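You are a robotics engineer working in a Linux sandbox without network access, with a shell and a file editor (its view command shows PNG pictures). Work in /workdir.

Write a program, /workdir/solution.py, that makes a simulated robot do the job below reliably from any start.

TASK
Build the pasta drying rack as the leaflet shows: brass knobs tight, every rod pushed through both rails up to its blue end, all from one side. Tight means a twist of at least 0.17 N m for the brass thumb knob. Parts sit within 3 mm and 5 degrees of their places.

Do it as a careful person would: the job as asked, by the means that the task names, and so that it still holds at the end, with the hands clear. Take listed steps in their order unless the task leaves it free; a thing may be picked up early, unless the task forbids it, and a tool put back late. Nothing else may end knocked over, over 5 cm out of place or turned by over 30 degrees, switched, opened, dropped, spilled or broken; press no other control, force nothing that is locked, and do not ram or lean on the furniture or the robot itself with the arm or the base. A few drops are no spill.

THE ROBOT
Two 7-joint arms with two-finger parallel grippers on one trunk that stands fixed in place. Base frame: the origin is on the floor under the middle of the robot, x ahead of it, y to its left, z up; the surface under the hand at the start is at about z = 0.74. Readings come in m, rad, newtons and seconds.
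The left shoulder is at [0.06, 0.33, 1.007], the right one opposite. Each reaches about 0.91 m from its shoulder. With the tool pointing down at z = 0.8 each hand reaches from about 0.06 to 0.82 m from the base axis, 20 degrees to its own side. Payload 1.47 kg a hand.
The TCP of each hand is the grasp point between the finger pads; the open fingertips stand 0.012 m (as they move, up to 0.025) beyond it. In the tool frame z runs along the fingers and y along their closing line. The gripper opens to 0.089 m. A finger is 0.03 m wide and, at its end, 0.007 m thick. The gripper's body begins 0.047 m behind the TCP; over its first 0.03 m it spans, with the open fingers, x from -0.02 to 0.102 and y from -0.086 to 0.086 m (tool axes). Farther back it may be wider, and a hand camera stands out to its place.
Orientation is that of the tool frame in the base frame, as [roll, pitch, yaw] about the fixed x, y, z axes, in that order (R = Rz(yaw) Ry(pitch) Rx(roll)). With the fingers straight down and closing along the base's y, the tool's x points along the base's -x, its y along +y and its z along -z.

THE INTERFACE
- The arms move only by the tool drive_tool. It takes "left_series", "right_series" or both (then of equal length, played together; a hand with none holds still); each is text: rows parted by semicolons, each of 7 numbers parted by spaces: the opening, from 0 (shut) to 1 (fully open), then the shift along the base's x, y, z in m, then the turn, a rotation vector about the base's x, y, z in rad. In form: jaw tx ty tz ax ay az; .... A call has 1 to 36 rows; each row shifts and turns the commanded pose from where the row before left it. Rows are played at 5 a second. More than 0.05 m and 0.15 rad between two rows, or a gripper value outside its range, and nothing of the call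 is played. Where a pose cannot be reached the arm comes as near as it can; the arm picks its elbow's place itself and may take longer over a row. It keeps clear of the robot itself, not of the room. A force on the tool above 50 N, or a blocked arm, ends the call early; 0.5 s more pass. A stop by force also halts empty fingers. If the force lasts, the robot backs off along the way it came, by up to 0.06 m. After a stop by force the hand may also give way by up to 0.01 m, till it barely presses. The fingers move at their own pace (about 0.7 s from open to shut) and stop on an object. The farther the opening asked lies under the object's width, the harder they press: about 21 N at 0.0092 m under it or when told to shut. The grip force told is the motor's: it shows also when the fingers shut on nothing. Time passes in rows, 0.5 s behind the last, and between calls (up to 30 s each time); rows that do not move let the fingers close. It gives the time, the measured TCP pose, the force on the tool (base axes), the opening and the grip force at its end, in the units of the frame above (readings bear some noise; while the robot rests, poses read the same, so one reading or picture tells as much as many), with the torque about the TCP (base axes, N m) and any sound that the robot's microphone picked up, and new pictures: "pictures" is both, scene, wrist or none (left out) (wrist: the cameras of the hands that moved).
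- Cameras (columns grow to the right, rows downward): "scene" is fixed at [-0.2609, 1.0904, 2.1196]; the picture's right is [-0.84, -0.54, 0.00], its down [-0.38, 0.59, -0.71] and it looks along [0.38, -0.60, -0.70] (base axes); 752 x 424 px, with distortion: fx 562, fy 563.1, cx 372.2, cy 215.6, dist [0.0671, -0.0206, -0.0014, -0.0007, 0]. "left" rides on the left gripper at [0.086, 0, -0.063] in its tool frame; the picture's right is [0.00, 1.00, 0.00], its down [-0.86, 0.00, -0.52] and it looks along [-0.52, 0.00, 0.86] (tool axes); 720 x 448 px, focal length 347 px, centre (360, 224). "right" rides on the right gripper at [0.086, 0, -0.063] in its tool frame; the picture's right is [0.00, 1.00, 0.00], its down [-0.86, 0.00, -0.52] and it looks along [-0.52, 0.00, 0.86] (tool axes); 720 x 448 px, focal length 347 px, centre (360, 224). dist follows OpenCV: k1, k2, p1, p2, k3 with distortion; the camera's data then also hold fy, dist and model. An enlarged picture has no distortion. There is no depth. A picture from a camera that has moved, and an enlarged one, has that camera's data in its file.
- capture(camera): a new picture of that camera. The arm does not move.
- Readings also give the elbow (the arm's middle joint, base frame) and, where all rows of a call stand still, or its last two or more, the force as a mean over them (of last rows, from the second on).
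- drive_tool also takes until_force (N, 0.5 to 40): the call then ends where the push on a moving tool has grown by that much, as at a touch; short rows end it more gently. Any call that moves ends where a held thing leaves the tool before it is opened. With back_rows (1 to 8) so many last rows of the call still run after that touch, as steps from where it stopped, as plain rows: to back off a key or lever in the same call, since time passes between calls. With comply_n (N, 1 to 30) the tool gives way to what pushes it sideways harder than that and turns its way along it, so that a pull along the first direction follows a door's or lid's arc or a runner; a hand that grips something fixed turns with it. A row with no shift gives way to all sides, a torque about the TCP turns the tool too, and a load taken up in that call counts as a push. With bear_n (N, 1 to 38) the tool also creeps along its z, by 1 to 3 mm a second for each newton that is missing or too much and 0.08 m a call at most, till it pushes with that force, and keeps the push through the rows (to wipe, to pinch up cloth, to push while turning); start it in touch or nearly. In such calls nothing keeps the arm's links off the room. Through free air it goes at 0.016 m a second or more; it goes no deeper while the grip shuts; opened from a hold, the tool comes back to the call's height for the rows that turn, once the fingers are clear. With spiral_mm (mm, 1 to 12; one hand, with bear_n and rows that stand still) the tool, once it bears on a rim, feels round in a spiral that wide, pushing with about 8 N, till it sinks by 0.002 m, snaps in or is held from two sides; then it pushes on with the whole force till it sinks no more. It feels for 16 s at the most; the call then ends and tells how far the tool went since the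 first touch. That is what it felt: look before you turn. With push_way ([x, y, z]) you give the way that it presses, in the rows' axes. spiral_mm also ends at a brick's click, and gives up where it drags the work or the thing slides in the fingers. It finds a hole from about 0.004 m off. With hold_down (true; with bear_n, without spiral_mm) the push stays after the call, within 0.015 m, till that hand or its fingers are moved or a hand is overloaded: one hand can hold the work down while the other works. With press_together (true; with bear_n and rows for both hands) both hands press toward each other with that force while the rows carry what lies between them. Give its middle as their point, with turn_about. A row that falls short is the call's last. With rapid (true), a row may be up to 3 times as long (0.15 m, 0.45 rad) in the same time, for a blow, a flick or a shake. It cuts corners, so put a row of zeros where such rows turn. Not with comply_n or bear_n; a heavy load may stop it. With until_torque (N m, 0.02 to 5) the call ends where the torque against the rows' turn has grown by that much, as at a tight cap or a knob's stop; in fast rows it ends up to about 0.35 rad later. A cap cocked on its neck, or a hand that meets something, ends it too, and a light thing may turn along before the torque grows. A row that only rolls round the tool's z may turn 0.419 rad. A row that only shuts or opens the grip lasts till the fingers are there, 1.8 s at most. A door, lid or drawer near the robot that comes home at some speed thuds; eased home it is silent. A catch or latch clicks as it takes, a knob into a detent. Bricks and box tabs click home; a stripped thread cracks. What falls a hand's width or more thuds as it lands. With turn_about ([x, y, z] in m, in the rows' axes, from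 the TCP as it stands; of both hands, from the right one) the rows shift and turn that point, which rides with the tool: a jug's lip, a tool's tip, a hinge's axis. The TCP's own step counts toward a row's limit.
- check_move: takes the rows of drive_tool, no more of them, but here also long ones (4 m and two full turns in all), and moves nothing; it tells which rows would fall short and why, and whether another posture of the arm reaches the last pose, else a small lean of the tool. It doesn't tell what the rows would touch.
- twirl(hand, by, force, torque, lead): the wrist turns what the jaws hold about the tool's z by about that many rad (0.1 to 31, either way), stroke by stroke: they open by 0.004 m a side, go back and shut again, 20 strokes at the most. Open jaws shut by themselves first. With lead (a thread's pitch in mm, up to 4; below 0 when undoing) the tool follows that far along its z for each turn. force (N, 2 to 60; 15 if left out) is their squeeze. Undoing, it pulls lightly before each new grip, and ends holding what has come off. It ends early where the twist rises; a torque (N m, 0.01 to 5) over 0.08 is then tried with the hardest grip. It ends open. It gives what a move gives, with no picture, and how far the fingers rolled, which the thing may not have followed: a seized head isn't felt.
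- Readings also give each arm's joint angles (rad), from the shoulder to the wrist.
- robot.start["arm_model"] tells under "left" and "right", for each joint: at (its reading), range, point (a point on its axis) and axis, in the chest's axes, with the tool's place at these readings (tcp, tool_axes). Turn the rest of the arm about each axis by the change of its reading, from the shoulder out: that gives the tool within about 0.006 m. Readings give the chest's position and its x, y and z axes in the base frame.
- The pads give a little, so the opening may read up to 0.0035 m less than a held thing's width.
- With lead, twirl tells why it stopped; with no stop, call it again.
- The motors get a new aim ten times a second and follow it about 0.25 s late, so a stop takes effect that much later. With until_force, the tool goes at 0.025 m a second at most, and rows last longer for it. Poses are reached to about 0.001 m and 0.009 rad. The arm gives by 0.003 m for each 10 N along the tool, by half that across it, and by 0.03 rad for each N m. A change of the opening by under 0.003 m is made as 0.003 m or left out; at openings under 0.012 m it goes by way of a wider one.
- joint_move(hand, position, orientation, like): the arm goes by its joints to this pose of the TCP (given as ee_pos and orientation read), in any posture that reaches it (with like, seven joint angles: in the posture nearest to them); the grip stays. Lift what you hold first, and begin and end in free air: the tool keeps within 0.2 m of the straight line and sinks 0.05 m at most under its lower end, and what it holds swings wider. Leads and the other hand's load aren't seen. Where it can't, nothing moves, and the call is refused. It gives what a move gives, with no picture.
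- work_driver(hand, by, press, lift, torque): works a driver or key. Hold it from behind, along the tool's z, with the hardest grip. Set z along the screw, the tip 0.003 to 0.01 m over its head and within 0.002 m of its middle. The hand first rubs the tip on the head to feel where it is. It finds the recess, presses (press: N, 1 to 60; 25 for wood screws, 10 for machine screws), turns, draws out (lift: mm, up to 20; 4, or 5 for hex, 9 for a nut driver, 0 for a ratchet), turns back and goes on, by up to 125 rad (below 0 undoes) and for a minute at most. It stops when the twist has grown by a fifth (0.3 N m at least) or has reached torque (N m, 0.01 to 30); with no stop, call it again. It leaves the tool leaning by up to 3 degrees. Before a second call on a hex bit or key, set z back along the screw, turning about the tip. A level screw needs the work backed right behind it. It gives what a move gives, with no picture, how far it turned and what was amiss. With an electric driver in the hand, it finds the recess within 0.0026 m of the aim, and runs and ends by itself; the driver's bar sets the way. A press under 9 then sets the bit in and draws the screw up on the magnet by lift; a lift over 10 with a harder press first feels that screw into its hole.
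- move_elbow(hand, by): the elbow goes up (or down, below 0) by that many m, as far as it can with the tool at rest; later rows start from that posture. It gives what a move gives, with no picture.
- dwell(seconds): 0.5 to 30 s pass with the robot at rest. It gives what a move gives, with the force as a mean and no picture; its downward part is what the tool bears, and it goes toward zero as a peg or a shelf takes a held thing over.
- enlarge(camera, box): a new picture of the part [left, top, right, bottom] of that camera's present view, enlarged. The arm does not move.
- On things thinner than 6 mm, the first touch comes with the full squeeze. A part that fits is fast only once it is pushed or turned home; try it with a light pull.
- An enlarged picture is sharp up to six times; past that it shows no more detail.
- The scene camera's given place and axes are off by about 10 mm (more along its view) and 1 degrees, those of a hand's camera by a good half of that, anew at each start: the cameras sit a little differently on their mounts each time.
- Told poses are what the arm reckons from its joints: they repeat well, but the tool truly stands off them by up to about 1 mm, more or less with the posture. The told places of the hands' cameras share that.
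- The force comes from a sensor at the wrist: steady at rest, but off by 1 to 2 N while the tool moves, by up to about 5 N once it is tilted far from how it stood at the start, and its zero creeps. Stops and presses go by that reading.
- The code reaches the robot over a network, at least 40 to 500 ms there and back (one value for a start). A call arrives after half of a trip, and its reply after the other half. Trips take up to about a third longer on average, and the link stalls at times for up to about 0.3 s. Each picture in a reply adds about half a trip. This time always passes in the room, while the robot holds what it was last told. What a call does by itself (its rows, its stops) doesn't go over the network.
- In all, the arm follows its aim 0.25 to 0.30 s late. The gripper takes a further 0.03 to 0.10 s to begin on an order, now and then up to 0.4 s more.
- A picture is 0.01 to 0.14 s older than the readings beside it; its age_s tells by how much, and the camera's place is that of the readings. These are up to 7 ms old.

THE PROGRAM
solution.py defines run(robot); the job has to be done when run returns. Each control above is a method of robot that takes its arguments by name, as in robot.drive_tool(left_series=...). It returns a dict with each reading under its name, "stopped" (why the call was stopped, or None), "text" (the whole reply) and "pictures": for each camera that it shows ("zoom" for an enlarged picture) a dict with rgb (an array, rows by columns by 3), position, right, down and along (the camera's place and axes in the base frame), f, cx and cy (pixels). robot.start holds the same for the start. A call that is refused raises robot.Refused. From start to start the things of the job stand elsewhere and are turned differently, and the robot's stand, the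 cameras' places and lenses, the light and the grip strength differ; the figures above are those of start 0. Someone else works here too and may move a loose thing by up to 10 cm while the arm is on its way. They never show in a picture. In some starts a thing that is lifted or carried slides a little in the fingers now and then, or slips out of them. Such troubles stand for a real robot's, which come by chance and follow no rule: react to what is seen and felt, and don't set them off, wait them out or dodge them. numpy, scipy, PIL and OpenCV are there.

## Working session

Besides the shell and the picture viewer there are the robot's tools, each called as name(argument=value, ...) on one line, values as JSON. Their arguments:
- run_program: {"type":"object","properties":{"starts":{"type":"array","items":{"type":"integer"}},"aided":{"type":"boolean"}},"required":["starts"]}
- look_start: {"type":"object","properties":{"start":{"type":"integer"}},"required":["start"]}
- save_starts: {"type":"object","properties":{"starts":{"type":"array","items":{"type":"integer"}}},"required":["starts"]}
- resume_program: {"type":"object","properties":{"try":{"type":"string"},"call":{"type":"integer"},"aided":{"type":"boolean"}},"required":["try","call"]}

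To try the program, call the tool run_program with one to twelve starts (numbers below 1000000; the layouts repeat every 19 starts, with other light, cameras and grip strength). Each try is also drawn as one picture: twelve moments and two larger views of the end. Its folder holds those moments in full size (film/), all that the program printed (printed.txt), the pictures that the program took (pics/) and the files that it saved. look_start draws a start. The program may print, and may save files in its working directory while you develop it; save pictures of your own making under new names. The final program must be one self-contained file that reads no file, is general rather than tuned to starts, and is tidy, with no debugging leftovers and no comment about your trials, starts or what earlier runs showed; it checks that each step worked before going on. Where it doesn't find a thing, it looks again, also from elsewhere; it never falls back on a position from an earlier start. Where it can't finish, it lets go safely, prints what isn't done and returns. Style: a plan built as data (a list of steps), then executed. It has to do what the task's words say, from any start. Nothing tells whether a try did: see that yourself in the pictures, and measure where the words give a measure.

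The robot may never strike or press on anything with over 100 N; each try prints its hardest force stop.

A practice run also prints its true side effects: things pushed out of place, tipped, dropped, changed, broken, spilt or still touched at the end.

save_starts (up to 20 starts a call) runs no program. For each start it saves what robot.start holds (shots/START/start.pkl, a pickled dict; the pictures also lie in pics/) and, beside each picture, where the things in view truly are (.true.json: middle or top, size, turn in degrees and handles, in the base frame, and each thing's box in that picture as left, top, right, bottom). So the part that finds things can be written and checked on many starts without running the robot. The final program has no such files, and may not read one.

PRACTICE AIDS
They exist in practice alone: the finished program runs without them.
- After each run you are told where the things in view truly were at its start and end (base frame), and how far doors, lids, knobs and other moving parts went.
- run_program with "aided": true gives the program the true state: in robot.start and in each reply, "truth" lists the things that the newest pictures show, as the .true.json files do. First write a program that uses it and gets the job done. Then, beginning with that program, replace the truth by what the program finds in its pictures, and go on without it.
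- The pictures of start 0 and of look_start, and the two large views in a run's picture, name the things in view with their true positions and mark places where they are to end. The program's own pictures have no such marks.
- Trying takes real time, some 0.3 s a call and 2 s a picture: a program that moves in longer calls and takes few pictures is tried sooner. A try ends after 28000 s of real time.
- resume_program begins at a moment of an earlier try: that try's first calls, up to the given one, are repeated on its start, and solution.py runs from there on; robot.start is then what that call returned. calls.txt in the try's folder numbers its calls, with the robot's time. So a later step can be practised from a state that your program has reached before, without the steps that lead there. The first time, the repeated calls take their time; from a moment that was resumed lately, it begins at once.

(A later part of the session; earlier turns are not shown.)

```bash
cd /workdir && grep -h -E "^twirl" runs/013_*/out.txt | sort | cut -c1-100 | awk '{print $2,$3,$4,$8}' | paste -sd'|'; grep -h "^inserted" runs/013_*/out.txt | awk '{k=$2; $1="";$2=""; a[k]=a[k] "|" $0} END{for(k in a) print k, a[k]}' | sed 's/([-0-9]*, [-0-9]*)//g; s/  */ /g; s/True/T/g' | cut -c1-1500; grep -h "   call" runs/013_*/out.txt | sed 's/call [0-9]* t [0-9.]*//' | sed 's/[0-9]\+/N/g' | sort | uniq -c | sort -rn | cut -c1-260
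```

```text
left 4.346 3 the|left 4.555 3 the|left 4.555 3 the|left 4.555 3 the|left 4.59 3 the|left 4.677 3 the|left 4.747 4 the|left 4.922 4 the|left 4.939 4 the|left 4.957 4 the|right 4.52 3 the|right 4.52 3 the|right 4.538 3 the|right 4.573 3 the|right 4.573 3 the|right 4.573 3 the|right 4.765 3 the|right 4.782 3 the|right 4.782 3 the|right 4.8 3 the|right 4.887 3 the
leg | False [ 0.6 -0.2 -0.4]| T [-0.1 0.1 -0.3]| T [-0.3 -0.9 -0. ]| T [-0.6 -0. -0.2]| False [-0. 0.2 0. ]| False [-0.6 -0.4 -0.2]| False [-0.8 0.4 -1.7]| T [-1.1 0. -0.2]| False [-1.1 -0.6 -0.4]| T [-0.2 -0.5 -0. ]| T [ 0. 0.4 -0.2]| T [ 0.1 -0.2 0.2]| False [-0.7 0.6 -0.2]| False [-0.3 0.5 -0.1]| T [-0.6 -0.9 0.2]| T [-0.3 0.2 -0.2]| T [-0.2 0.5 17.8]| T [ 0.5 -0.3 17.5]| False [-0.3 -0.8 -0.2]| T [-1.1 -0.5 17.5]| T [-0.4 -1.3 -0.3]| T [-0.3 -1.1 0.3]| T [-0. -0.3 0.5]| False [-0.7 0.4 -0.4]| T [-0.3 0.6 1.4]| T [0.2 0.5 0.4]| T [-0.7 0.6 0. ]| T [ 0.3 0.2 14.7]| False [-0.5 -0.3 0.3]| T [-0.6 -0.1 0. ]| T [-0.5 -0.5 17.9]| T [ 0.5 0.5 -0.1]| T [ 0.3 -0.2 0.1]| False [-0.3 0. 0.2]| T [-0.5 0.1 -0. ]| T [-0.5 -0.1 17.9]| T [ 0.4 -0.7 17.6]| T [-0.6 0.1 17.7]| T [-0.3 -0.2 0.1]| T [-0.7 1.5 -0.2]| False [-0.8 -0.1 -0. ]| T [0.3 0.2 0.1]| T [-0.2 0.4 -0.1]| T [-0.1 0.7 -0.2]| T [ 0. -0.2 0.2]| T [-0.2 -0.1 0.1]| T [-0.9 0.3 0.3]| T [ 0.2 0. -0.3]| False [ 0.2 0.3 -0.2]| False [ 0.2 0.4 -0.2]| T [-0.2 -0.6 -0.3]| T [-0.3 0.7 2.5]| False [ 1. 0.1 -0.2]| T [ 0. -0.7 0.1]| T [-0.6 -0.1 0.1]| T [-0.6 0.4 1.2]
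rail | -1 False [-0.6 0.5 -0.1]| 1 T [-0.1 0.9 -0.1]| -1 False [-1.2 0.8 -0.2]| 1 T [-1.2 0.2 -0. ]| -1 False [-0.2 0.1 -0. ]| 1 T [-0.9 -0.1 0.3]| -1 T [-0.4 0.7 -0.2]| 1 T [-1.1 0.5 -0. ]| -1 T [-0.5 0.6 24.9]| -1 False [-1.3 1. -0.3]| 1 T [-1. 0.3 0.4]| -1 T [-1.1 -0.2 25.7]| -1 T [ 0.1 0.5 23.2]| -1 T [-1. 0.4 -0.7]| 1 T [-1.2 0.2 -0. ]| -1 T [-0.2 0.4 0.1]| 1 T [-0.1 0.5 -0. ]| -1 False [-0.2 0.8 -0.1]| 1 T [-1.5 0.3 24.9]| 1 T [-0.4 0.3 -0.1]| -1 False [-0.9 0.2 0.2]| 1 T [-0.7 0.4 -0. ]| -1 T [-0.7 0.9 -0. ]| 1 T [-0.4 0.3 -0.1]| -1 False [-0.4 -0. -0.3]| -1 False [-0.3 0.3 -0.3]| 1 T [-0.2 0.3 -0.1]
knob | T [-0.8 -0.3 0.3]| T [-0.4 -1. 0. ]| T [-0.5 0.3 0.1]| T [-0.9 -0. 0.1]| T [-1. 0.2 0.3]| T [-0.1 -0.8 -0. ]| False [-0.2 0.2 -0. ]| T [-0.5 -0.6 4.6]| T [-0.2 0.9 -0.1]| T [-0.9 0.9 -0.3]| T [-0.9 -0.4 4.6]| T [-0.4 -0.9 4.2]| T [-0. -0.2 4. ]| T [-0.7 -0.8 3.8]| T [-0.5 0.7 -0.1]| T [-0.3 -0.6 0.1]| T [-0.4 0.6 0.1]| T [0.2 0.1 0.2]| T [-1. -0.6 0.4]| T [-0.3 -0.5 0.2]| T [-0.1 -0.2 0.3]| T [-1.1 -0.3 0.6]| T [-0.9 0.2 0.1]| T [ 0.3 -0.7 0.3]| T [-0.8 0. 5.5]| T [-0.8 -0.3 0.2]| T [-0.9 -0.3 0.2]
      1     ['stopped in row N (left hand): the held thing left the tool; the commanded pose is now the measured one']
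      1     ['heard: thud']
```

```bash
cd /workdir && ls && ls src dev runs && wc -l src/* && cat src/a_geometry.py src/b_arm.py
```

```text
dev
mont.py
pics
runs
shots
show.sh
solution.py
src
start0
tab.py
dev:
cal0.py
cal1.py
e1.py
e2.py
e3.py
e4.py
e5.py
e6.py
e7.py
explib.py
fake.py
leaf.py
leaf2.py
meas.py
reach.py
v0.py

runs:
002_start0
003_start0
004_start0
005_start0
005_start19
005_start38
006_start0
007_start0
008_start0
009_start0
009_start19
009_start38
010_start0
011_start0
012_start0
013_start1
013_start11
013_start12
013_start13
013_start14
013_start15
013_start18
013_start3
013_start4
013_start6
013_start8
013_start9

src:
a_geometry.py
b_arm.py
c_parts.py
d_eyes0.py
e_skel.py
z_dev0.py
   93 src/a_geometry.py
  159 src/b_arm.py
   95 src/c_parts.py
   14 src/d_eyes0.py
  319 src/e_skel.py
   59 src/z_dev0.py
  739 total
"""Builds the pasta drying rack: legs, rails, brass knobs and rods, in the leaflet's order.

All poses are 4 x 4 matrices in the robot's base frame, lengths are in metres and angles in degrees.
"""
from dataclasses import dataclass
from itertools import product

import cv2
import numpy as np
from scipy.ndimage import gaussian_filter1d
from scipy.optimize import least_squares
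from scipy.spatial.transform import Rotation


# ---------------------------------------------------------------- poses

def frame(rotation, origin=(0, 0, 0)):
    pose = np.eye(4)
    pose[:3, :3], pose[:3, 3] = rotation, origin
    return pose


def shift(x=0.0, y=0.0, z=0.0):
    return frame(np.eye(3), (x, y, z))


def turn(x=0.0, y=0.0, z=0.0):
    return frame(cv2.Rodrigues(np.radians([x, y, z]))[0])


def nudge(six):
    """A small motion: a shift in millimetres and a rotation vector in degrees."""
    return shift(*np.asarray(six[:3]) / 1000) @ turn(*six[3:6])


def inverse(pose):
    return frame(pose[:3, :3].T, -pose[:3, :3].T @ pose[:3, 3])


def place(pose, points):
    return np.asarray(points, float) @ pose[:3, :3].T + pose[:3, 3]


def origin(pose):
    return pose[:3, 3]


def heading(pose):
    return np.degrees(np.arctan2(pose[1, 0], pose[0, 0]))


def rotation_vector(pose):
    return Rotation.from_matrix(pose[:3, :3]).as_rotvec()


def distance(a, b):
    return np.linalg.norm(origin(a) - origin(b))


def angle(a, b):
    return np.degrees(np.linalg.norm(rotation_vector(inverse(a) @ b)))


def wrap(degrees):
    return (degrees + 180) % 360 - 180


def unit(vectors):
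    return vectors / np.maximum(np.linalg.norm(vectors, axis=-1, keepdims=True), 1e-12)


def raised(pose, height):
    return shift(z=height - pose[2, 3]) @ pose


FINGERS_DOWN = turn(y=180)


def tool_pose(position, yaw, tilt=0.0):
    """Fingers down, the camera's side facing yaw + 180; a positive tilt swings the fingers toward that side."""
    return shift(*position) @ turn(z=yaw) @ turn(y=tilt) @ FINGERS_DOWN


def split_pose(pose):
    """A tool pose as position, lean from the vertical (a level rotation vector) and yaw."""
    axis = np.cross((0, 0, -1), pose[:3, 2])
    lean = unit(axis) * np.degrees(np.arctan2(np.linalg.norm(axis), -pose[2, 2]))
    return origin(pose), lean, heading(turn(*-lean) @ pose @ FINGERS_DOWN)


class Mishap(Exception):
    """A step did not go as it should; the step is tried again."""


# ---------------------------------------------------------------- arms

FULL_OPENING = 0.0889
CAMERA_MOUNT = shift(0.086, 0, -0.063) @ turn(y=-31.2) @ turn(z=90)
WRIST_LENGTH, WRIST_OFFSET = 0.247, 0.076
EASY_STRETCH, GOOD_STRETCH, FULL_STRETCH = 0.60, 0.628, 0.643     # from the shoulder to the wrist
WORKING_POSTURE = [0.3, 0.0, 0.0, 1.8, 0.0, 1.5, 0.3]


class Arm:
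    """One arm: keeps track of the commanded pose, turns poses into rows and takes pictures."""

    def __init__(self, robot, side):
        self.robot, self.side = robot, side
        self.sign = 1 if side == "left" else -1
        self.shoulder = np.array([0.06, 0.33 * self.sign, robot.start["chest position"][2]])
        self.reply = robot.start
        self.mount = CAMERA_MOUNT
        self.offsets = []
        self.first_view = self.view_from(robot.start["pictures"][side])
        self.aim = self.pose()
        self.opening = self.reading("finger_gap")
        self.load = None

    def reading(self, name):
        return np.array(self.reply[f"{self.side}_{name}"])

    def pose(self):
        """The measured tool pose, freed of the readings' steady offset from the camera's data."""
        offset = np.median(self.offsets[-15:], axis=0)
        rotation = Rotation.from_rotvec(offset[3:]) * Rotation.from_euler("xyz", self.reading("orientation"))
        return frame(rotation.as_matrix(), self.reading("ee_pos") + offset[:3])

    def view_from(self, picture):
        view = View(picture, self)
        told = frame(Rotation.from_euler("xyz", self.reading("orientation")).as_matrix())
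        self.offsets.append(np.r_[origin(view.tool) - self.reading("ee_pos"),
                                  rotation_vector(view.tool @ inverse(told))])
        return view

    # What the arm can reach.

    def bearing(self, position):
        x, y, _ = position - self.shoulder
        return np.degrees(np.arctan2(y, x))

    def roll(self, pose):
        """How far the last joint stands from the middle of its range."""
        position, _, yaw = split_pose(pose)
        return wrap(yaw - self.bearing(position) - 180)

    def wrist(self, pose):
        flange = place(pose, (0, 0, -WRIST_LENGTH))
        inward = self.shoulder - flange
        return flange + WRIST_OFFSET * unit(inward - (inward @ pose[:3, 2]) * pose[:3, 2])

    def stretch(self, pose):
        return np.linalg.norm(self.wrist(pose) - self.shoulder)

    def effort(self, pose):
        stretch, roll = self.stretch(pose), abs(self.roll(pose))
        if stretch > FULL_STRETCH or roll > 150:
            return np.inf
        return (max(0, stretch - EASY_STRETCH) / 0.022) ** 2 + 0.5 * (roll / 90) ** 4

    def within_reach(self, pose):
        """The pose, drawn toward the shoulder as far as is needed."""
        for _ in range(100):
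            if self.stretch(pose) <= GOOD_STRETCH:
                break
            pose = shift(*unit((self.shoulder - origin(pose)) * (1, 1, 0)) * 0.004) @ pose
        return pose

    # Moving.

    def between(self, start, goal, step=0.048):
        """Poses from start to goal, one a row, that keep the last joint within its range."""
        (p0, lean0, _), (p1, lean1, _) = split_pose(start), split_pose(goal)
        yaw0, yaw1 = (self.bearing(origin(end)) + 180 + self.roll(end) for end in (start, goal))
        swing = np.hypot(yaw1 - yaw0, np.linalg.norm(lean1 - lean0))
        count = int(max(np.linalg.norm(p1 - p0) / step, swing / 7.5)) + 1
        return [shift(*p0 + s * (p1 - p0)) @ turn(*lean0 + s * (lean1 - lean0))
                @ tool_pose((0, 0, 0), yaw0 + s * (yaw1 - yaw0)) for s in np.arange(1, count + 1) / count]

    def take(self, reply, touch=False):
        """Takes in the reply to a move; tells whether an expected touch ended it."""
        self.reply = reply
        stopped = reply.get("stopped")
        if stopped or "out of reach" in reply["text"]:
            self.aim = self.pose()
        if self.load and self.reading("finger_gap") < self.load.part.width - 0.005 or "left the tool" in str(stopped):
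            raise Mishap("the part slipped out of the fingers")
        if "out of reach" in reply["text"]:
            raise Mishap(f"the {self.side} hand can't reach its aim")
        if stopped and not touch:
            raise Mishap(f"the {self.side} hand was stopped: {stopped}")
        return bool(stopped)

    def play(self, poses, openings=None, pictures="none", **options):
        """Plays one row for each pose; tells whether a touch ended the move."""
        openings = openings or [self.opening] * len(poses)
        for first in range(0, len(poses), 36):
            rows = []
            for pose, self.opening in zip(poses[first:first + 36], openings[first:]):
                step = np.round(origin(pose) - origin(self.aim), 4)
                twist = np.round(rotation_vector(pose @ inverse(self.aim)), 3)
                self.aim = frame((turn(*np.degrees(twist)) @ self.aim)[:3, :3], origin(self.aim) + step)
                rows.append(" ".join(f"{v:.4f}" for v in (min(1, self.opening / FULL_OPENING), *step, *twist)))
            options[f"{self.side}_series"] = "; ".join(rows)
            reply = self.robot.drive_tool(pictures=pictures if first + 36 >= len(poses) else "none", **options)
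            if self.take(reply, touch="until_force" in options or "until_torque" in options):
                return True
        return False

    def go(self, *route, step=0.048):
        poses, start = [], self.aim
        for goal in route:
            poses += self.between(start, goal, step) + [goal]
            start = goal
        self.play(poses[:-1])

    def feel(self, goal, force):
        """Moves slowly to the goal; tells whether it met that force on the way."""
        return self.play(self.between(self.aim, goal, step=0.005), until_force=force)

    def set_fingers(self, opening):
        self.play([self.aim], [opening])

    def take_posture(self, pose):
        offset = np.median(self.offsets[-15:], axis=0)
        rotation = Rotation.from_rotvec(-offset[3:]) * Rotation.from_matrix(pose[:3, :3])
        reply = self.robot.joint_move(hand=self.side, position=list(origin(pose) - offset[:3]),
                                      orientation=list(rotation.as_euler("xyz")), like=WORKING_POSTURE)
        self.aim = pose
        self.take(reply)

    # Looking.

    def look(self):
        self.play([self.aim] * 2, pictures="wrist")
        return self.view_from(self.reply["pictures"][self.side])

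    def zoom(self, view, points, margin=12):
        """An enlarged picture of the part of the present view that shows these points."""
        pixels = view.project(points)
        size = np.array(view.rgb.shape[1::-1])
        half = np.maximum(np.ptp(pixels, axis=0) / 2 + margin, 40)
        middle = (pixels.min(axis=0) + pixels.max(axis=0)) / 2
        low, high = np.clip(middle - half, 0, size - 60), np.clip(middle + half, 60, size)
        reply = self.robot.enlarge(camera=self.side, box=[int(v) for v in (*low, *high)])
        return View(reply["pictures"]["zoom"], self)

    def viewpoint(self, target, reach, attitude, row=170):
        """The tool pose, turned like attitude, that shows the target from that far in that row of the picture."""
        rotation = frame(attitude[:3, :3])
        seen_at = place(rotation @ self.mount, unit(np.array([0, row - 224, 347.0])) * reach)
        return self.within_reach(shift(*np.asarray(target) - seen_at) @ rotation)
```

```bash
cd /workdir && cat src/c_parts.py src/d_eyes0.py src/z_dev0.py
```

```text
# ---------------------------------------------------------------- the parts

def fingertip_drop(tilt):
    """How far the lowest corner of the nearly shut fingers lies under the TCP."""
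    return 0.015 * abs(np.sin(np.radians(tilt))) + 0.0235 * np.cos(np.radians(tilt))


def knob_grasp(tilt):
    """A tilted hand holds the knob near the low corner of its fingertips, which must stay off the table."""
    aside = min(0.008, 0.0004 * tilt)
    height = -0.011 + (0.015 - aside) * np.sin(np.radians(tilt))
    return tool_pose((0, 0, height), 0, tilt) @ shift(x=aside, z=-0.0235)


@dataclass(eq=False)
class Part:
    name: str
    boxes: list                 # (middle, size) in the part's own frame
    width: float = 0.0          # where it is gripped
    grasps: list = ()           # (tool pose in the part's frame, cost)
    turns: list = ()            # turns under which it looks the same
    way: tuple = (0, 0, -1)     # in which it goes home
    entry: float = 0.0          # from the first touch to its seat
    viewing: float = 0.25       # distance for a close look


BASE = Part("base", [((0, 0, -0.014), (0.30, 0.22, 0.028))])
STAND = Part("leg stand", [((0, 0, 0.012), (0.25, 0.04, 0.024))])
LEG = Part("leg", [((0, 0, -0.0625), (0.018, 0.018, 0.125)), ((0, 0, -0.134), (0.014, 0.014, 0.018)),
                   ((0, 0, 0.0185), (0.006, 0.006, 0.037))], 0.018,
           [(tool_pose((0, 0, -0.005), 0, tilt), tilt / 15) for tilt in range(0, 50, 10)],
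           [turn(z=a) for a in range(0, 360, 90)], entry=0.018, viewing=0.24)
RAIL = Part("rail", [((0, 0, 0), (0.286, 0.018, 0.026))], 0.018,
            [(tool_pose((x, 0, fingertip_drop(tilt) - 0.009), 0, tilt), tilt / 15 + abs(x) / 0.02)
             for x in (0, -0.015, 0.015, -0.03, 0.03) for tilt in (0, 10, 20, 30)],
            [turn(z=a) for a in (0, 180)], entry=0.037, viewing=0.32)
KNOB = Part("knob", [((0, 0, -0.007), (0.022, 0.022, 0.014))], 0.024,
            [(knob_grasp(tilt), tilt / 10) for tilt in range(0, 50, 10)],
            [turn(z=a) for a in range(0, 360, 15)], entry=0.0055, viewing=0.19)
ROD = Part("rod", [((0.106, 0, 0), (0.212, 0.01, 0.01)), ((-0.0085, 0, 0), (0.017, 0.016, 0.016))], 0.016,
           [(turn(x=roll) @ tool_pose((-0.0245, 0, 0.0156), 0, -25), cost) for roll, cost in ((-15, 0), (15, 6))],
           [np.eye(4)], way=(1, 0, 0), entry=0.212, viewing=0.21)

TABLE_TOP = 0.74
SOCKET_X, SOCKET_Y, ROD_PITCH = 0.128, 0.085, 0.032
THREAD_LENGTH, THREAD_PITCH = 0.0058, 0.001     # what is left to screw once a knob sits on its stud


def seat(part, slot):
    """Where a part belongs, in the frame of the base's top."""
    if part is RAIL:
        return shift(0, slot * SOCKET_Y, 0.138)
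    if part is ROD:
        return shift(slot * ROD_PITCH, -SOCKET_Y - 0.009, 0.138) @ turn(z=90)
    return shift(slot[0] * SOCKET_X, slot[1] * SOCKET_Y, 0.125 if part is LEG else 0.165)


@dataclass(eq=False)
class Thing:
    part: Part
    pose: np.ndarray


def hand_spheres(opening):
    """The gripper, its camera and the wrist as spheres (x, y, z, radius) in the tool frame."""
    half = opening / 2
    spheres = [(0, 0, z, 0.048) for z in (-0.115, -0.16, -0.21, -0.26)] + [(0, 0, -0.067, 0.02)]
    for s in (-1, 1):
        spheres += [(x, s * (half + 0.0035), 0.0195, 0.004) for x in (-0.011, -0.004, 0.004, 0.011)]
        spheres += [(x, s * (half + 0.006), z, 0.006) for x in (-0.009, 0, 0.009) for z in (0.008, -0.003, -0.014)]
        spheres += [(0, s * (half + 0.016), -0.034, 0.015), (0, s * 0.03, -0.067, 0.02), (0, s * 0.06, -0.067, 0.02)]
        spheres += [(x, s * 0.015, -0.065, 0.018) for x in (0.045, 0.085)]
    return np.array(spheres)


def part_spheres(thing):
    spheres = []
    for middle, size in thing.part.boxes:
        size = np.array(size)
        line = np.outer(np.linspace(-0.5, 0.5, 2 + int(size.max() / 0.015)), (size == size.max()) * (size - size.min()))
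        spheres += [(*point, size.min() / 2) for point in place(thing.pose, middle + line)]
    return np.array(spheres)


def clearance(points, radii, things):
    """The least distance of each set of spheres from these things."""
    least = np.full(points.shape[:-2], np.inf)
    for thing in things:
        local = place(inverse(thing.pose), points)
        for middle, size in thing.part.boxes:
            outside = np.maximum(np.abs(local - middle) - np.array(size) / 2, 0)
            least = np.minimum(least, (np.linalg.norm(outside, axis=-1) - radii).min(axis=-1))
    return least


class View:
    """A picture of a hand's camera, with the tool pose at which it was taken."""

    def __init__(self, picture, arm):
        self.arm, self.rgb, self.focus = arm, picture["rgb"], picture["f"]
        self.centre = np.array([picture["cx"], picture["cy"]]) - 0.5
        axes = Rotation.from_matrix(np.array([picture[k] for k in ("right", "down", "along")]).T).as_matrix()
        self.tool = frame(axes, picture["position"]) @ inverse(CAMERA_MOUNT)

    def project(self, points):
        local = place(inverse(self.tool @ self.arm.mount), points)
        return local[..., :2] / np.maximum(local[..., 2:], 1e-3) * self.focus + self.centre


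import pickle, time as _time
np.set_printoptions(precision=4, suppress=True, linewidth=200)
_out = open('out.txt', 'w', buffering=1)
def note(*a): _out.write(' '.join(str(x) for x in a) + '\n')
def look(arm, tag):
    v = arm.look()
    arm.robot.log[-1]['tag'] = tag
    arm.robot.log[-1]['load'] = arm.load and arm.load.pose
    return v
class Recorder:
    def __init__(s, robot):
        s.robot = robot; s.start = robot.start; s.Refused = robot.Refused; s.calls = 0; s.time = 0
        s.log = [dict(name='start', reply=s.strip(robot.start))]; s.truth = robot.start.get('truth')
    def strip(s, r):
        r = dict(r); r['pictures'] = {k: {a: b for a, b in p.items() if a != 'rgb'} for k, p in (r.get('pictures') or {}).items()}; return r
    def __getattr__(s, name):
        def call(**kw):
            r = getattr(s.robot, name)(**kw); s.calls += 1; s.time = r.get('time', s.time)
            s.log.append(dict(name=name, kw=kw, reply=s.strip(r), wall=_time.time()))
            if r.get('pictures') and name != 'enlarge': s.truth = r.get('truth')
            extra = [l for l in r['text'].split('\n') if not l.startswith(('time', 'left_', 'right_', 'chest', 'fingers rolled', 'strokes')) and 'joints allow' not in l and 'force on the tool changed' not in l]
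            if extra and name in ('drive_tool', 'joint_move'): note('   call', s.calls, 't', s.time, [e[:170] for e in extra])
            return r
        return call
    def save(s): pickle.dump(s.log, open('log.pkl', 'wb'))
def truth_thing(t):
    n = t['name']; P = shift(*t['centre'])
    if 'base' in n: return Thing(BASE, P @ shift(z=.014) @ turn(z=(t['yaw'] + 180) % 180 - 90))
    if 'leg' in n and t['tilt'] < 5: return Thing(LEG, P @ shift(z=.053) @ turn(z=t['yaw']))
    if 'rail' in n and t['tilt'] < 5: return Thing(RAIL, P @ turn(z=t['yaw'] + 90))
    if 'knob' in n and t['tilt'] < 5: return Thing(KNOB, P @ shift(z=.007))
    if 'rod' in n: return Thing(ROD, P @ turn(z=(t['yaw'] + 90) % 180) @ shift(x=-.0975))
class Truth:
    def raw(s):
        t = s.robot.truth or []
        return t['things'] if isinstance(t, dict) else t
    def things(s): return [x for x in map(truth_thing, s.raw()) if x]
    def base(s, old=None):
        b = next((t.pose for t in s.things() if t.part is BASE), old)
        if old is not None and (distance(old, b) > .0015 or angle(old, b) > .5): note('   BASE MOVED', (origin(b) - origin(old)).round(4), round(heading(b) - heading(old)))
        return b
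    def near(s, part, pose, limit):
        c = [t.pose @ u for t in s.things() if t.part is part for u in part.turns if distance(t.pose, pose) < limit]
        if not c: s.dump(); return None
        return min(c, key=lambda p: angle(p, pose))
    def dump(s): note('   TRUTH', [(t['name'][-4:], t['centre'], t['yaw'], t['tilt']) for t in s.raw()])
    def show(s, word, part, pose):
        c = place(pose, {LEG: (0, 0, -.053), KNOB: (0, 0, -.007), ROD: (.0975, 0, 0), RAIL: (0, 0, 0)}[part])
        t = min((t for t in s.raw() if part.name in t['name']), key=lambda t: np.linalg.norm(t['centre'] - c), default=None)
        if t is None: note('   ', word, 'not in truth'); return
        d = t['centre'] - c
        note('   ', word, part.name, (d * 1000).round(1), 'yaw', t['yaw'], round(heading(pose)), 'tilt', t['tilt']); return d
    def held(s, arm):
        d = s.show('held', arm.load.part, arm.pose() @ arm.load.pose)
        if d is not None and np.linalg.norm(d) > .0025 and np.linalg.norm(d) < .03:
            note('   SLID'); arm.load.pose = inverse(arm.pose()) @ shift(*d) @ arm.pose() @ arm.load.pose
    def check(s, part, pose): s.show('check', part, pose)
TRUTH = Truth()
```

```bash
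cd /workdir && cat src/e_skel.py
```

```text
# ---------------------------------------------------------------- the job
CORNERS = [(1, -1), (1, 1), (-1, -1), (-1, 1)]
STROKE = 240


class Builder:
    def __init__(self, robot):
        self.robot = robot
        self.left, self.right = Arm(robot, "left"), Arm(robot, "right")
        self.base = None
        self.loose, self.fixtures, self.mounted = [], [], {}

    def obstacles(self, *but):
        things = [Thing(BASE, self.base)] + self.fixtures + self.loose
        things += [Thing(part, self.base @ pose) for (part, _), pose in self.mounted.items()]
        return [thing for thing in things if thing not in but]

    def room(self, arm, poses, opening, things, load=None):
        spheres = hand_spheres(opening)
        if load:
            spheres = np.vstack([spheres, part_spheres(load)])
        points = np.array([np.vstack([place(pose, spheres[:, :3]), arm.wrist(pose)]) for pose in poses])
        return clearance(points, np.r_[spheres[:, 3], 0.06], things)

    def travel(self, arm, goal):
        """Goes to the goal by the lowest route that keeps clear of everything."""
        things = self.obstacles()
        for height in np.arange(min(arm.aim[2, 3], goal[2, 3]), 1.2, 0.02):
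            ends = [arm.within_reach(raised(end, height)) if end[2, 3] < height else end for end in (arm.aim, goal)]
            poses = ends[:1] + arm.between(*ends, step=0.012)
            room = self.room(arm, poses, arm.opening, things, arm.load)
            wanted = [np.clip(room[i] + 0.25 * distance(pose, ends[i]) - 0.002, 0.005, 0.025) for i in (0, -1) for pose in poses]
            if (room >= np.reshape(wanted, (2, -1)).min(axis=0)).all():
                break
        if height > 1.1: note('HIGH travel', height, room[[0, -1]])
        arm.go(*[end for end in ends if end is not arm.aim and end is not goal], goal)

    def park(self, arm):
        rest = tool_pose((0.36, 0.42 * arm.sign, 1.09), 180)
        if distance(arm.aim, rest) > 0.01:
            self.travel(arm, rest)

    def use(self, arm):
        self.park(self.right if arm is self.left else self.left)
        return arm

    def facing(self, arm, target, roll, tilt):
        return tool_pose(target, arm.bearing(np.asarray(target)) + 180 + roll, tilt)

    def look_at(self, arm, target, reach, roll, tilt, tag):
        self.travel(arm, arm.viewpoint(target, reach, self.facing(arm, target, roll, tilt)))
        return look(arm, tag)

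    def get_ready(self, _):
        self.base = TRUTH.base()
        for arm in (self.left, self.right):
            arm.go(raised(arm.aim, 1.10))
            arm.take_posture(tool_pose((0.36, 0.42 * arm.sign, 1.09), 180))

    def calibrate(self, side):
        arm = self.use(getattr(self, side))
        for roll, tilt, reach in ((0, 35, 0.38), (-110, 10, 0.34), (-40, -5, 0.30), (40, 25, 0.28), (110, 10, 0.34)):
            self.look_at(arm, origin(self.base), reach, roll * arm.sign, tilt, 'cal')
            self.base = TRUTH.base(self.base)

    def survey(self, _):
        arm = self.use(self.left)
        x, y, _ = origin(self.base)
        found = []
        for dx, dy, roll in ((-0.10, 0.20, 30), (0.16, 0.24, 0), (0.12, 0.46, -30), (-0.10, 0.46, -30)):
            self.look_at(arm, (x + dx, y + dy, TABLE_TOP), 0.42, roll, 25, 'survey')
            found += TRUTH.things()
        self.merge(found, (LEG, RAIL, KNOB))
        legs = [t for t in self.loose if t.part is LEG]
        if not self.fixtures:
            self.fixtures = [Thing(STAND, shift(*np.mean([origin(t.pose)[:2] for t in legs], axis=0), TABLE_TOP))]

    def survey_rods(self, _):
        arm = self.use(self.right)
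        x, y, _ = origin(self.base)
        found = []
        for dx, dy, roll in ((0.02, -0.30, 0), (0, -0.30, -70)):
            self.look_at(arm, (x + dx, y + dy, TABLE_TOP), 0.40, roll, 25, 'rodsurvey')
            found += TRUTH.things()
        self.merge(found, (ROD,))

    def merge(self, found, parts):
        self.loose = [t for t in self.loose if t.part not in parts]
        for t in found[::-1]:
            if t.part in parts and all(o.part is not t.part or distance(o.pose, t.pose) > (0.03 if t.part is not RAIL else .015) for o in self.obstacles()):
                self.loose.append(t)
        note('loose',[(t.part.name,origin(t.pose).round(3).tolist()) for t in self.loose if t.part in parts])

    def draw_in(self, _):
        def reachable(base):
            studs = [raised(base @ seat(KNOB, c), 0.97) for c in CORNERS]
            return all(min(arm.stretch(tool_pose(origin(s), 0)) for arm in (self.left, self.right)) <= GOOD_STRETCH for s in studs)
        pull = next(d for d in np.arange(0, 0.3, 0.005) if reachable(shift(x=-d) @ self.base))
        edge = [place(self.base, (-0.15, y, -0.02)) for y in np.linspace(-0.11, 0.11, 23)]
        while pull > 0 and min(clearance(np.array(edge) - (d, 0, 0), 0, self.loose) for d in np.linspace(0, pull, 12)) < 0.021:
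            pull -= 0.005
        note('pull', pull)
        if pull < 0.004:
            return
        aside = 0.015 - 0.15 * np.tan(np.radians(heading(self.base)))
        options = []
        for arm, tilt in product((self.right, self.left), range(0, 45, 5)):
            t = np.radians(tilt)
            pose = self.base @ tool_pose((0.155 + 0.017 * np.tan(t), aside, -0.017), 180, tilt) @ shift(x=0.015, z=-0.012)
            options.append((arm.effort(pose) + arm.effort(shift(z=0.04) @ pose) + tilt / 10, arm, pose, tilt))
        cost, arm, pose, tilt = min(options, key=lambda o: o[0])
        note('pull with', arm.side, tilt, cost)
        self.use(arm)
        self.travel(arm, arm.viewpoint(place(self.base, (0.15, 0, 0)), 0.26, pose))
        look(arm, 'faredge')
        self.travel(arm, shift(z=0.04) @ pose)
        if arm.feel(pose, 6):
            raise Mishap('no room behind the base')
        arm.go(shift(x=-pull - 0.006) @ pose, step=0.008)
        arm.go(shift(x=0.008) @ arm.aim, shift(x=0.008, z=0.05) @ arm.aim)
        self.base = shift(x=-pull) @ self.base
        self.look_at(arm, origin(self.base), 0.34, 0, 25, 'pulled')
        self.base = TRUTH.base(self.base)

    def plan_grasp(self, arm, thing, goal):
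        part, others = thing.part, self.obstacles(thing)
        opening = part.width + 0.014
        back = shift(*np.array(part.way) * -(part.entry + 0.015))

        def cost(pose, second):
            effort = arm.effort(pose) + arm.effort(second) + arm.stretch(pose)
            if effort == np.inf:
                return effort
            room = self.room(arm, arm.between(second, pose, step=0.015), opening, others).min()
            return effort + (max(0, 0.012 - room) / 0.004) ** 2

        options = []
        for grasp, price in part.grasps:
            picks = [(cost(pose @ grasp, shift(z=0.04) @ pose @ grasp), pose) for pose in thing.pose @ np.array(part.turns)]
            puts = [(arm.effort(goal @ t @ grasp) + arm.effort(goal @ t @ back @ grasp) + arm.stretch(goal @ t @ grasp), t) for t in part.turns]
            picks = [(c, pose, arm.roll(pose @ grasp)) for c, pose in picks if c < np.inf]
            puts = [(c, t, arm.roll(goal @ t @ grasp)) for c, t in puts if c < np.inf]
            options += [(price + a[0] + b[0] + abs(a[2] - b[2]) / 300, grasp, a[1], b[1]) for a, b in product(picks, puts)]
        if not options:
            raise Mishap(f"a {part.name} or its place is out of reach")
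        best = min(options, key=lambda option: option[0])
        note('grasp', part.name, round(best[0], 2), 'lean', split_pose(best[2] @ best[1])[1].round(), 'rolls', round(arm.roll(best[2] @ best[1])), round(arm.roll(goal @ best[3] @ best[1])),
             'room', round(self.room(arm, [best[2] @ best[1]], opening, others)[0], 3))
        return best[1:]

    def fetch(self, arm, part, goal):
        things = [t for t in self.loose if t.part is part]
        if not things:
            (self.survey_rods if part is ROD else self.survey)(None)
            things = [t for t in self.loose if t.part is part]
            if not things:
                raise Mishap(f"no {part.name} is to be seen")
        thing = min(things, key=lambda t: t.pose[0, 3]) if part in (LEG, ROD) else min(things, key=lambda t: distance(t.pose, goal))
        for _ in range(3):
            grasp, thing.pose, twist = self.plan_grasp(arm, thing, goal)
            middle = place(thing.pose, (0, 0, -0.03) if part is LEG else (0, 0, 0))
            arm.opening = part.width + 0.014
            self.travel(arm, arm.viewpoint(middle, part.viewing, thing.pose @ grasp, 130 if part is ROD else 170))
            look(arm, 'inspect ' + part.name)
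            pose = TRUTH.near(part, thing.pose, 0.02)
            if pose is None:
                self.loose = [t for t in self.loose if t.part is not part]
                raise Mishap(f"the {part.name} is not where it was")
            moved, thing.pose = distance(pose, thing.pose), pose
            if moved < 0.01:
                break
        pose = thing.pose @ grasp
        above = 0.075 if part is LEG else 0.035
        self.travel(arm, shift(*-pose[:3, 2] * above if part is ROD else (0, 0, above)) @ pose)
        if arm.feel(pose, 8):
            raise Mishap(f"the fingers met something beside the {part.name}")
        arm.set_fingers(0)
        if abs(arm.reading("finger_gap") - part.width) > 0.003:
            raise Mishap(f"the {part.name} is not between the fingers")
        self.loose.remove(thing)
        arm.load = Thing(part, inverse(arm.pose()) @ thing.pose)
        arm.load.pose[1, 3] = inverse(grasp)[1, 3]
        arm.go(shift(z=0.045) @ arm.aim, step=0.015)
        return twist

    def mount(self, job):
        part, slot = job
        arm = self.use(self.right if part is ROD else self.left)
        local = seat(part, slot)
        if part is KNOB:
            local = shift(z=THREAD_LENGTH) @ local
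        twist = self.fetch(arm, part, self.base @ local)
        way = np.array(part.way)

        def tool(short):
            return self.base @ local @ twist @ shift(*way * -short) @ inverse(arm.load.pose)

        for attempt in range(4):
            self.travel(arm, tool(part.entry + 0.015))
            view = look(arm, 'hover ' + part.name)
            old, self.base = self.base, TRUTH.base(self.base)
            TRUTH.held(arm)
            if part is not RAIL:
                tip = {LEG: (0, 0, -0.14), KNOB: (0, 0, -0.012), ROD: (0.2, 0, 0)}[part]
                arm.zoom(view, place(view.tool @ arm.load.pose, np.array(tip) + 0.016 * np.array(list(product((-1, 1), repeat=3)))))
            if distance(old, self.base) > 0.01:
                continue
            arm.aim = arm.pose()
            arm.go(tool(part.entry + 0.004))
            if part is ROD:
                touched = arm.feel(tool(0.19), 4) or arm.play(arm.between(arm.aim, tool(0.036), 0.015)) or arm.feel(tool(-0.002), 4)
            else:
                touched = arm.feel(tool(-0.004), 4 if part is KNOB else 6)
            left = place(inverse(tool(0) @ arm.load.pose), origin(arm.pose() @ arm.load.pose))
            note('inserted', part.name, slot, touched, (left * 1000).round(1))
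            if -left @ way < 0.003:
                break
            arm.go(tool(part.entry + 0.015), step=0.02)
        else:
            raise Mishap(f"the {part.name} does not go in")
        arm.load = None
        arm.set_fingers(part.width + (0.008 if part is ROD else 0.012))
        self.mounted[job] = local
        if part is ROD:
            arm.go(self.base @ shift(y=-0.04, z=0.015) @ inverse(self.base) @ arm.aim)
            arm.go(self.base @ shift(y=-0.06, z=0.04) @ inverse(self.base) @ arm.aim)
        else:
            arm.go(shift(z=0.075 if part is LEG else 0.05) @ arm.aim, step=0.025)
        look(arm, 'after ' + part.name)
        TRUTH.check(part, self.base @ local)

    def tighten(self, corner):
        top = origin(self.base @ self.mounted[KNOB, corner])
        arm = self.use(min((self.left, self.right), key=lambda a: max(a.stretch(tool_pose(top + (0, 0, 0.03), 0)), 0.625 if a is self.right else 0)))
        arm.opening = KNOB.width + 0.011
        pose = self.facing(arm, top + (0, 0, 0.013), STROKE / 2, 0)
        self.travel(arm, arm.within_reach(shift(z=0.045) @ pose))
        look(arm, 'pretwirl')
        self.base = TRUTH.base(self.base)
        TRUTH.check(KNOB, self.base @ self.mounted[KNOB, corner])
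        top = origin(self.base @ self.mounted[KNOB, corner])
        pose = self.facing(arm, top + (0, 0, 0.013), STROKE / 2, 0)
        arm.go(shift(z=0.02) @ pose)
        if arm.feel(pose, 5):
            raise Mishap("the fingers met the knob")
        opening = arm.opening
        for _ in range(8):
            start = arm.aim
            ahead = [start @ turn(z=a) for a in np.linspace(0, STROKE, 12)]
            if arm.play(ahead, [0] * 12, until_torque=0.1):
                note('early torque stop', _)
                break
            sunk = shift(z=-THREAD_PITCH * STROKE / 360)
            arm.play([ahead[-1]] + [sunk @ pose for pose in ahead[::-1]], [opening] * 13)
        for _ in range(3):
            arm.reply = self.robot.twirl(hand=arm.side, by=12, force=20, torque=0.26, lead=1.0)
            arm.aim, arm.opening = arm.pose(), float(arm.reading("finger_gap"))
            note('twirl', arm.side, arm.reply.get('fingers rolled'), arm.reply.get('strokes'), arm.reply['stopped'], [l for l in arm.reply['text'].split('\n') if 'sound' in l or 'crack' in l])
            if arm.reply["stopped"]:
                break
        self.mounted[KNOB, corner] = seat(KNOB, corner)
        arm.go(arm.within_reach(shift(z=0.04) @ arm.aim), step=0.02)
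        look(arm, 'twirled')
        TRUTH.check(KNOB, self.base @ self.mounted[KNOB, corner])

    def finish(self, _):
        for arm in (self.right, self.left):
            self.use(arm)
            arm.opening = FULL_OPENING
            self.look_at(arm, place(self.base, (0, 0, 0.14)), 0.30, 0, 25, 'final')
        self.park(self.left)

    def recover(self):
        for arm in (self.left, self.right):
            if arm.aim[2, 3] < 1.05:
                load = arm.load
                arm.load = None
                look(arm, 'mishap')
                TRUTH.dump()
                arm.set_fingers(max(arm.reading('finger_gap') + 0.012, 0.03))
                arm.go(arm.within_reach(raised(arm.aim, 1.08)), step=0.025)
                self.look_at(arm, (*origin(arm.aim)[:2], TABLE_TOP), 0.38, 0, 25, 'mishap2')
                TRUTH.dump()
                self.base = TRUTH.base(self.base)


PLAN = ([("get_ready", None), ("calibrate", "right"), ("calibrate", "left"), ("survey", None), ("draw_in", None)]
        + [("mount", (LEG, corner)) for corner in CORNERS]
        + [("mount", (RAIL, side)) for side in (-1, 1)]
        + [step for corner in CORNERS for step in (("mount", (KNOB, corner)), ("tighten", corner))]
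        + [("survey_rods", None)]
        + [("mount", (ROD, hole)) for hole in range(3, -4, -1)]
        + [("finish", None)])


def run(robot):
    robot = Recorder(robot)
    builder = Builder(robot)
    TRUTH.robot = robot
    failed = 0
    try:
        for action, job in PLAN:
            for attempt in range(3):
                note('=== ', action, (job[0].name, job[1]) if action == 'mount' else job, 't', robot.time, 'call', robot.calls)
                try:
                    getattr(builder, action)(job)
                    break
                except Mishap as mishap:
                    note('MISHAP', mishap, 't', robot.time)
                    builder.recover()
            else:
                failed += 1
                if action != 'mount' or job[0] in (LEG, RAIL):
                    break
    except Exception:
        import traceback
        note(traceback.format_exc())
    robot.save()
```

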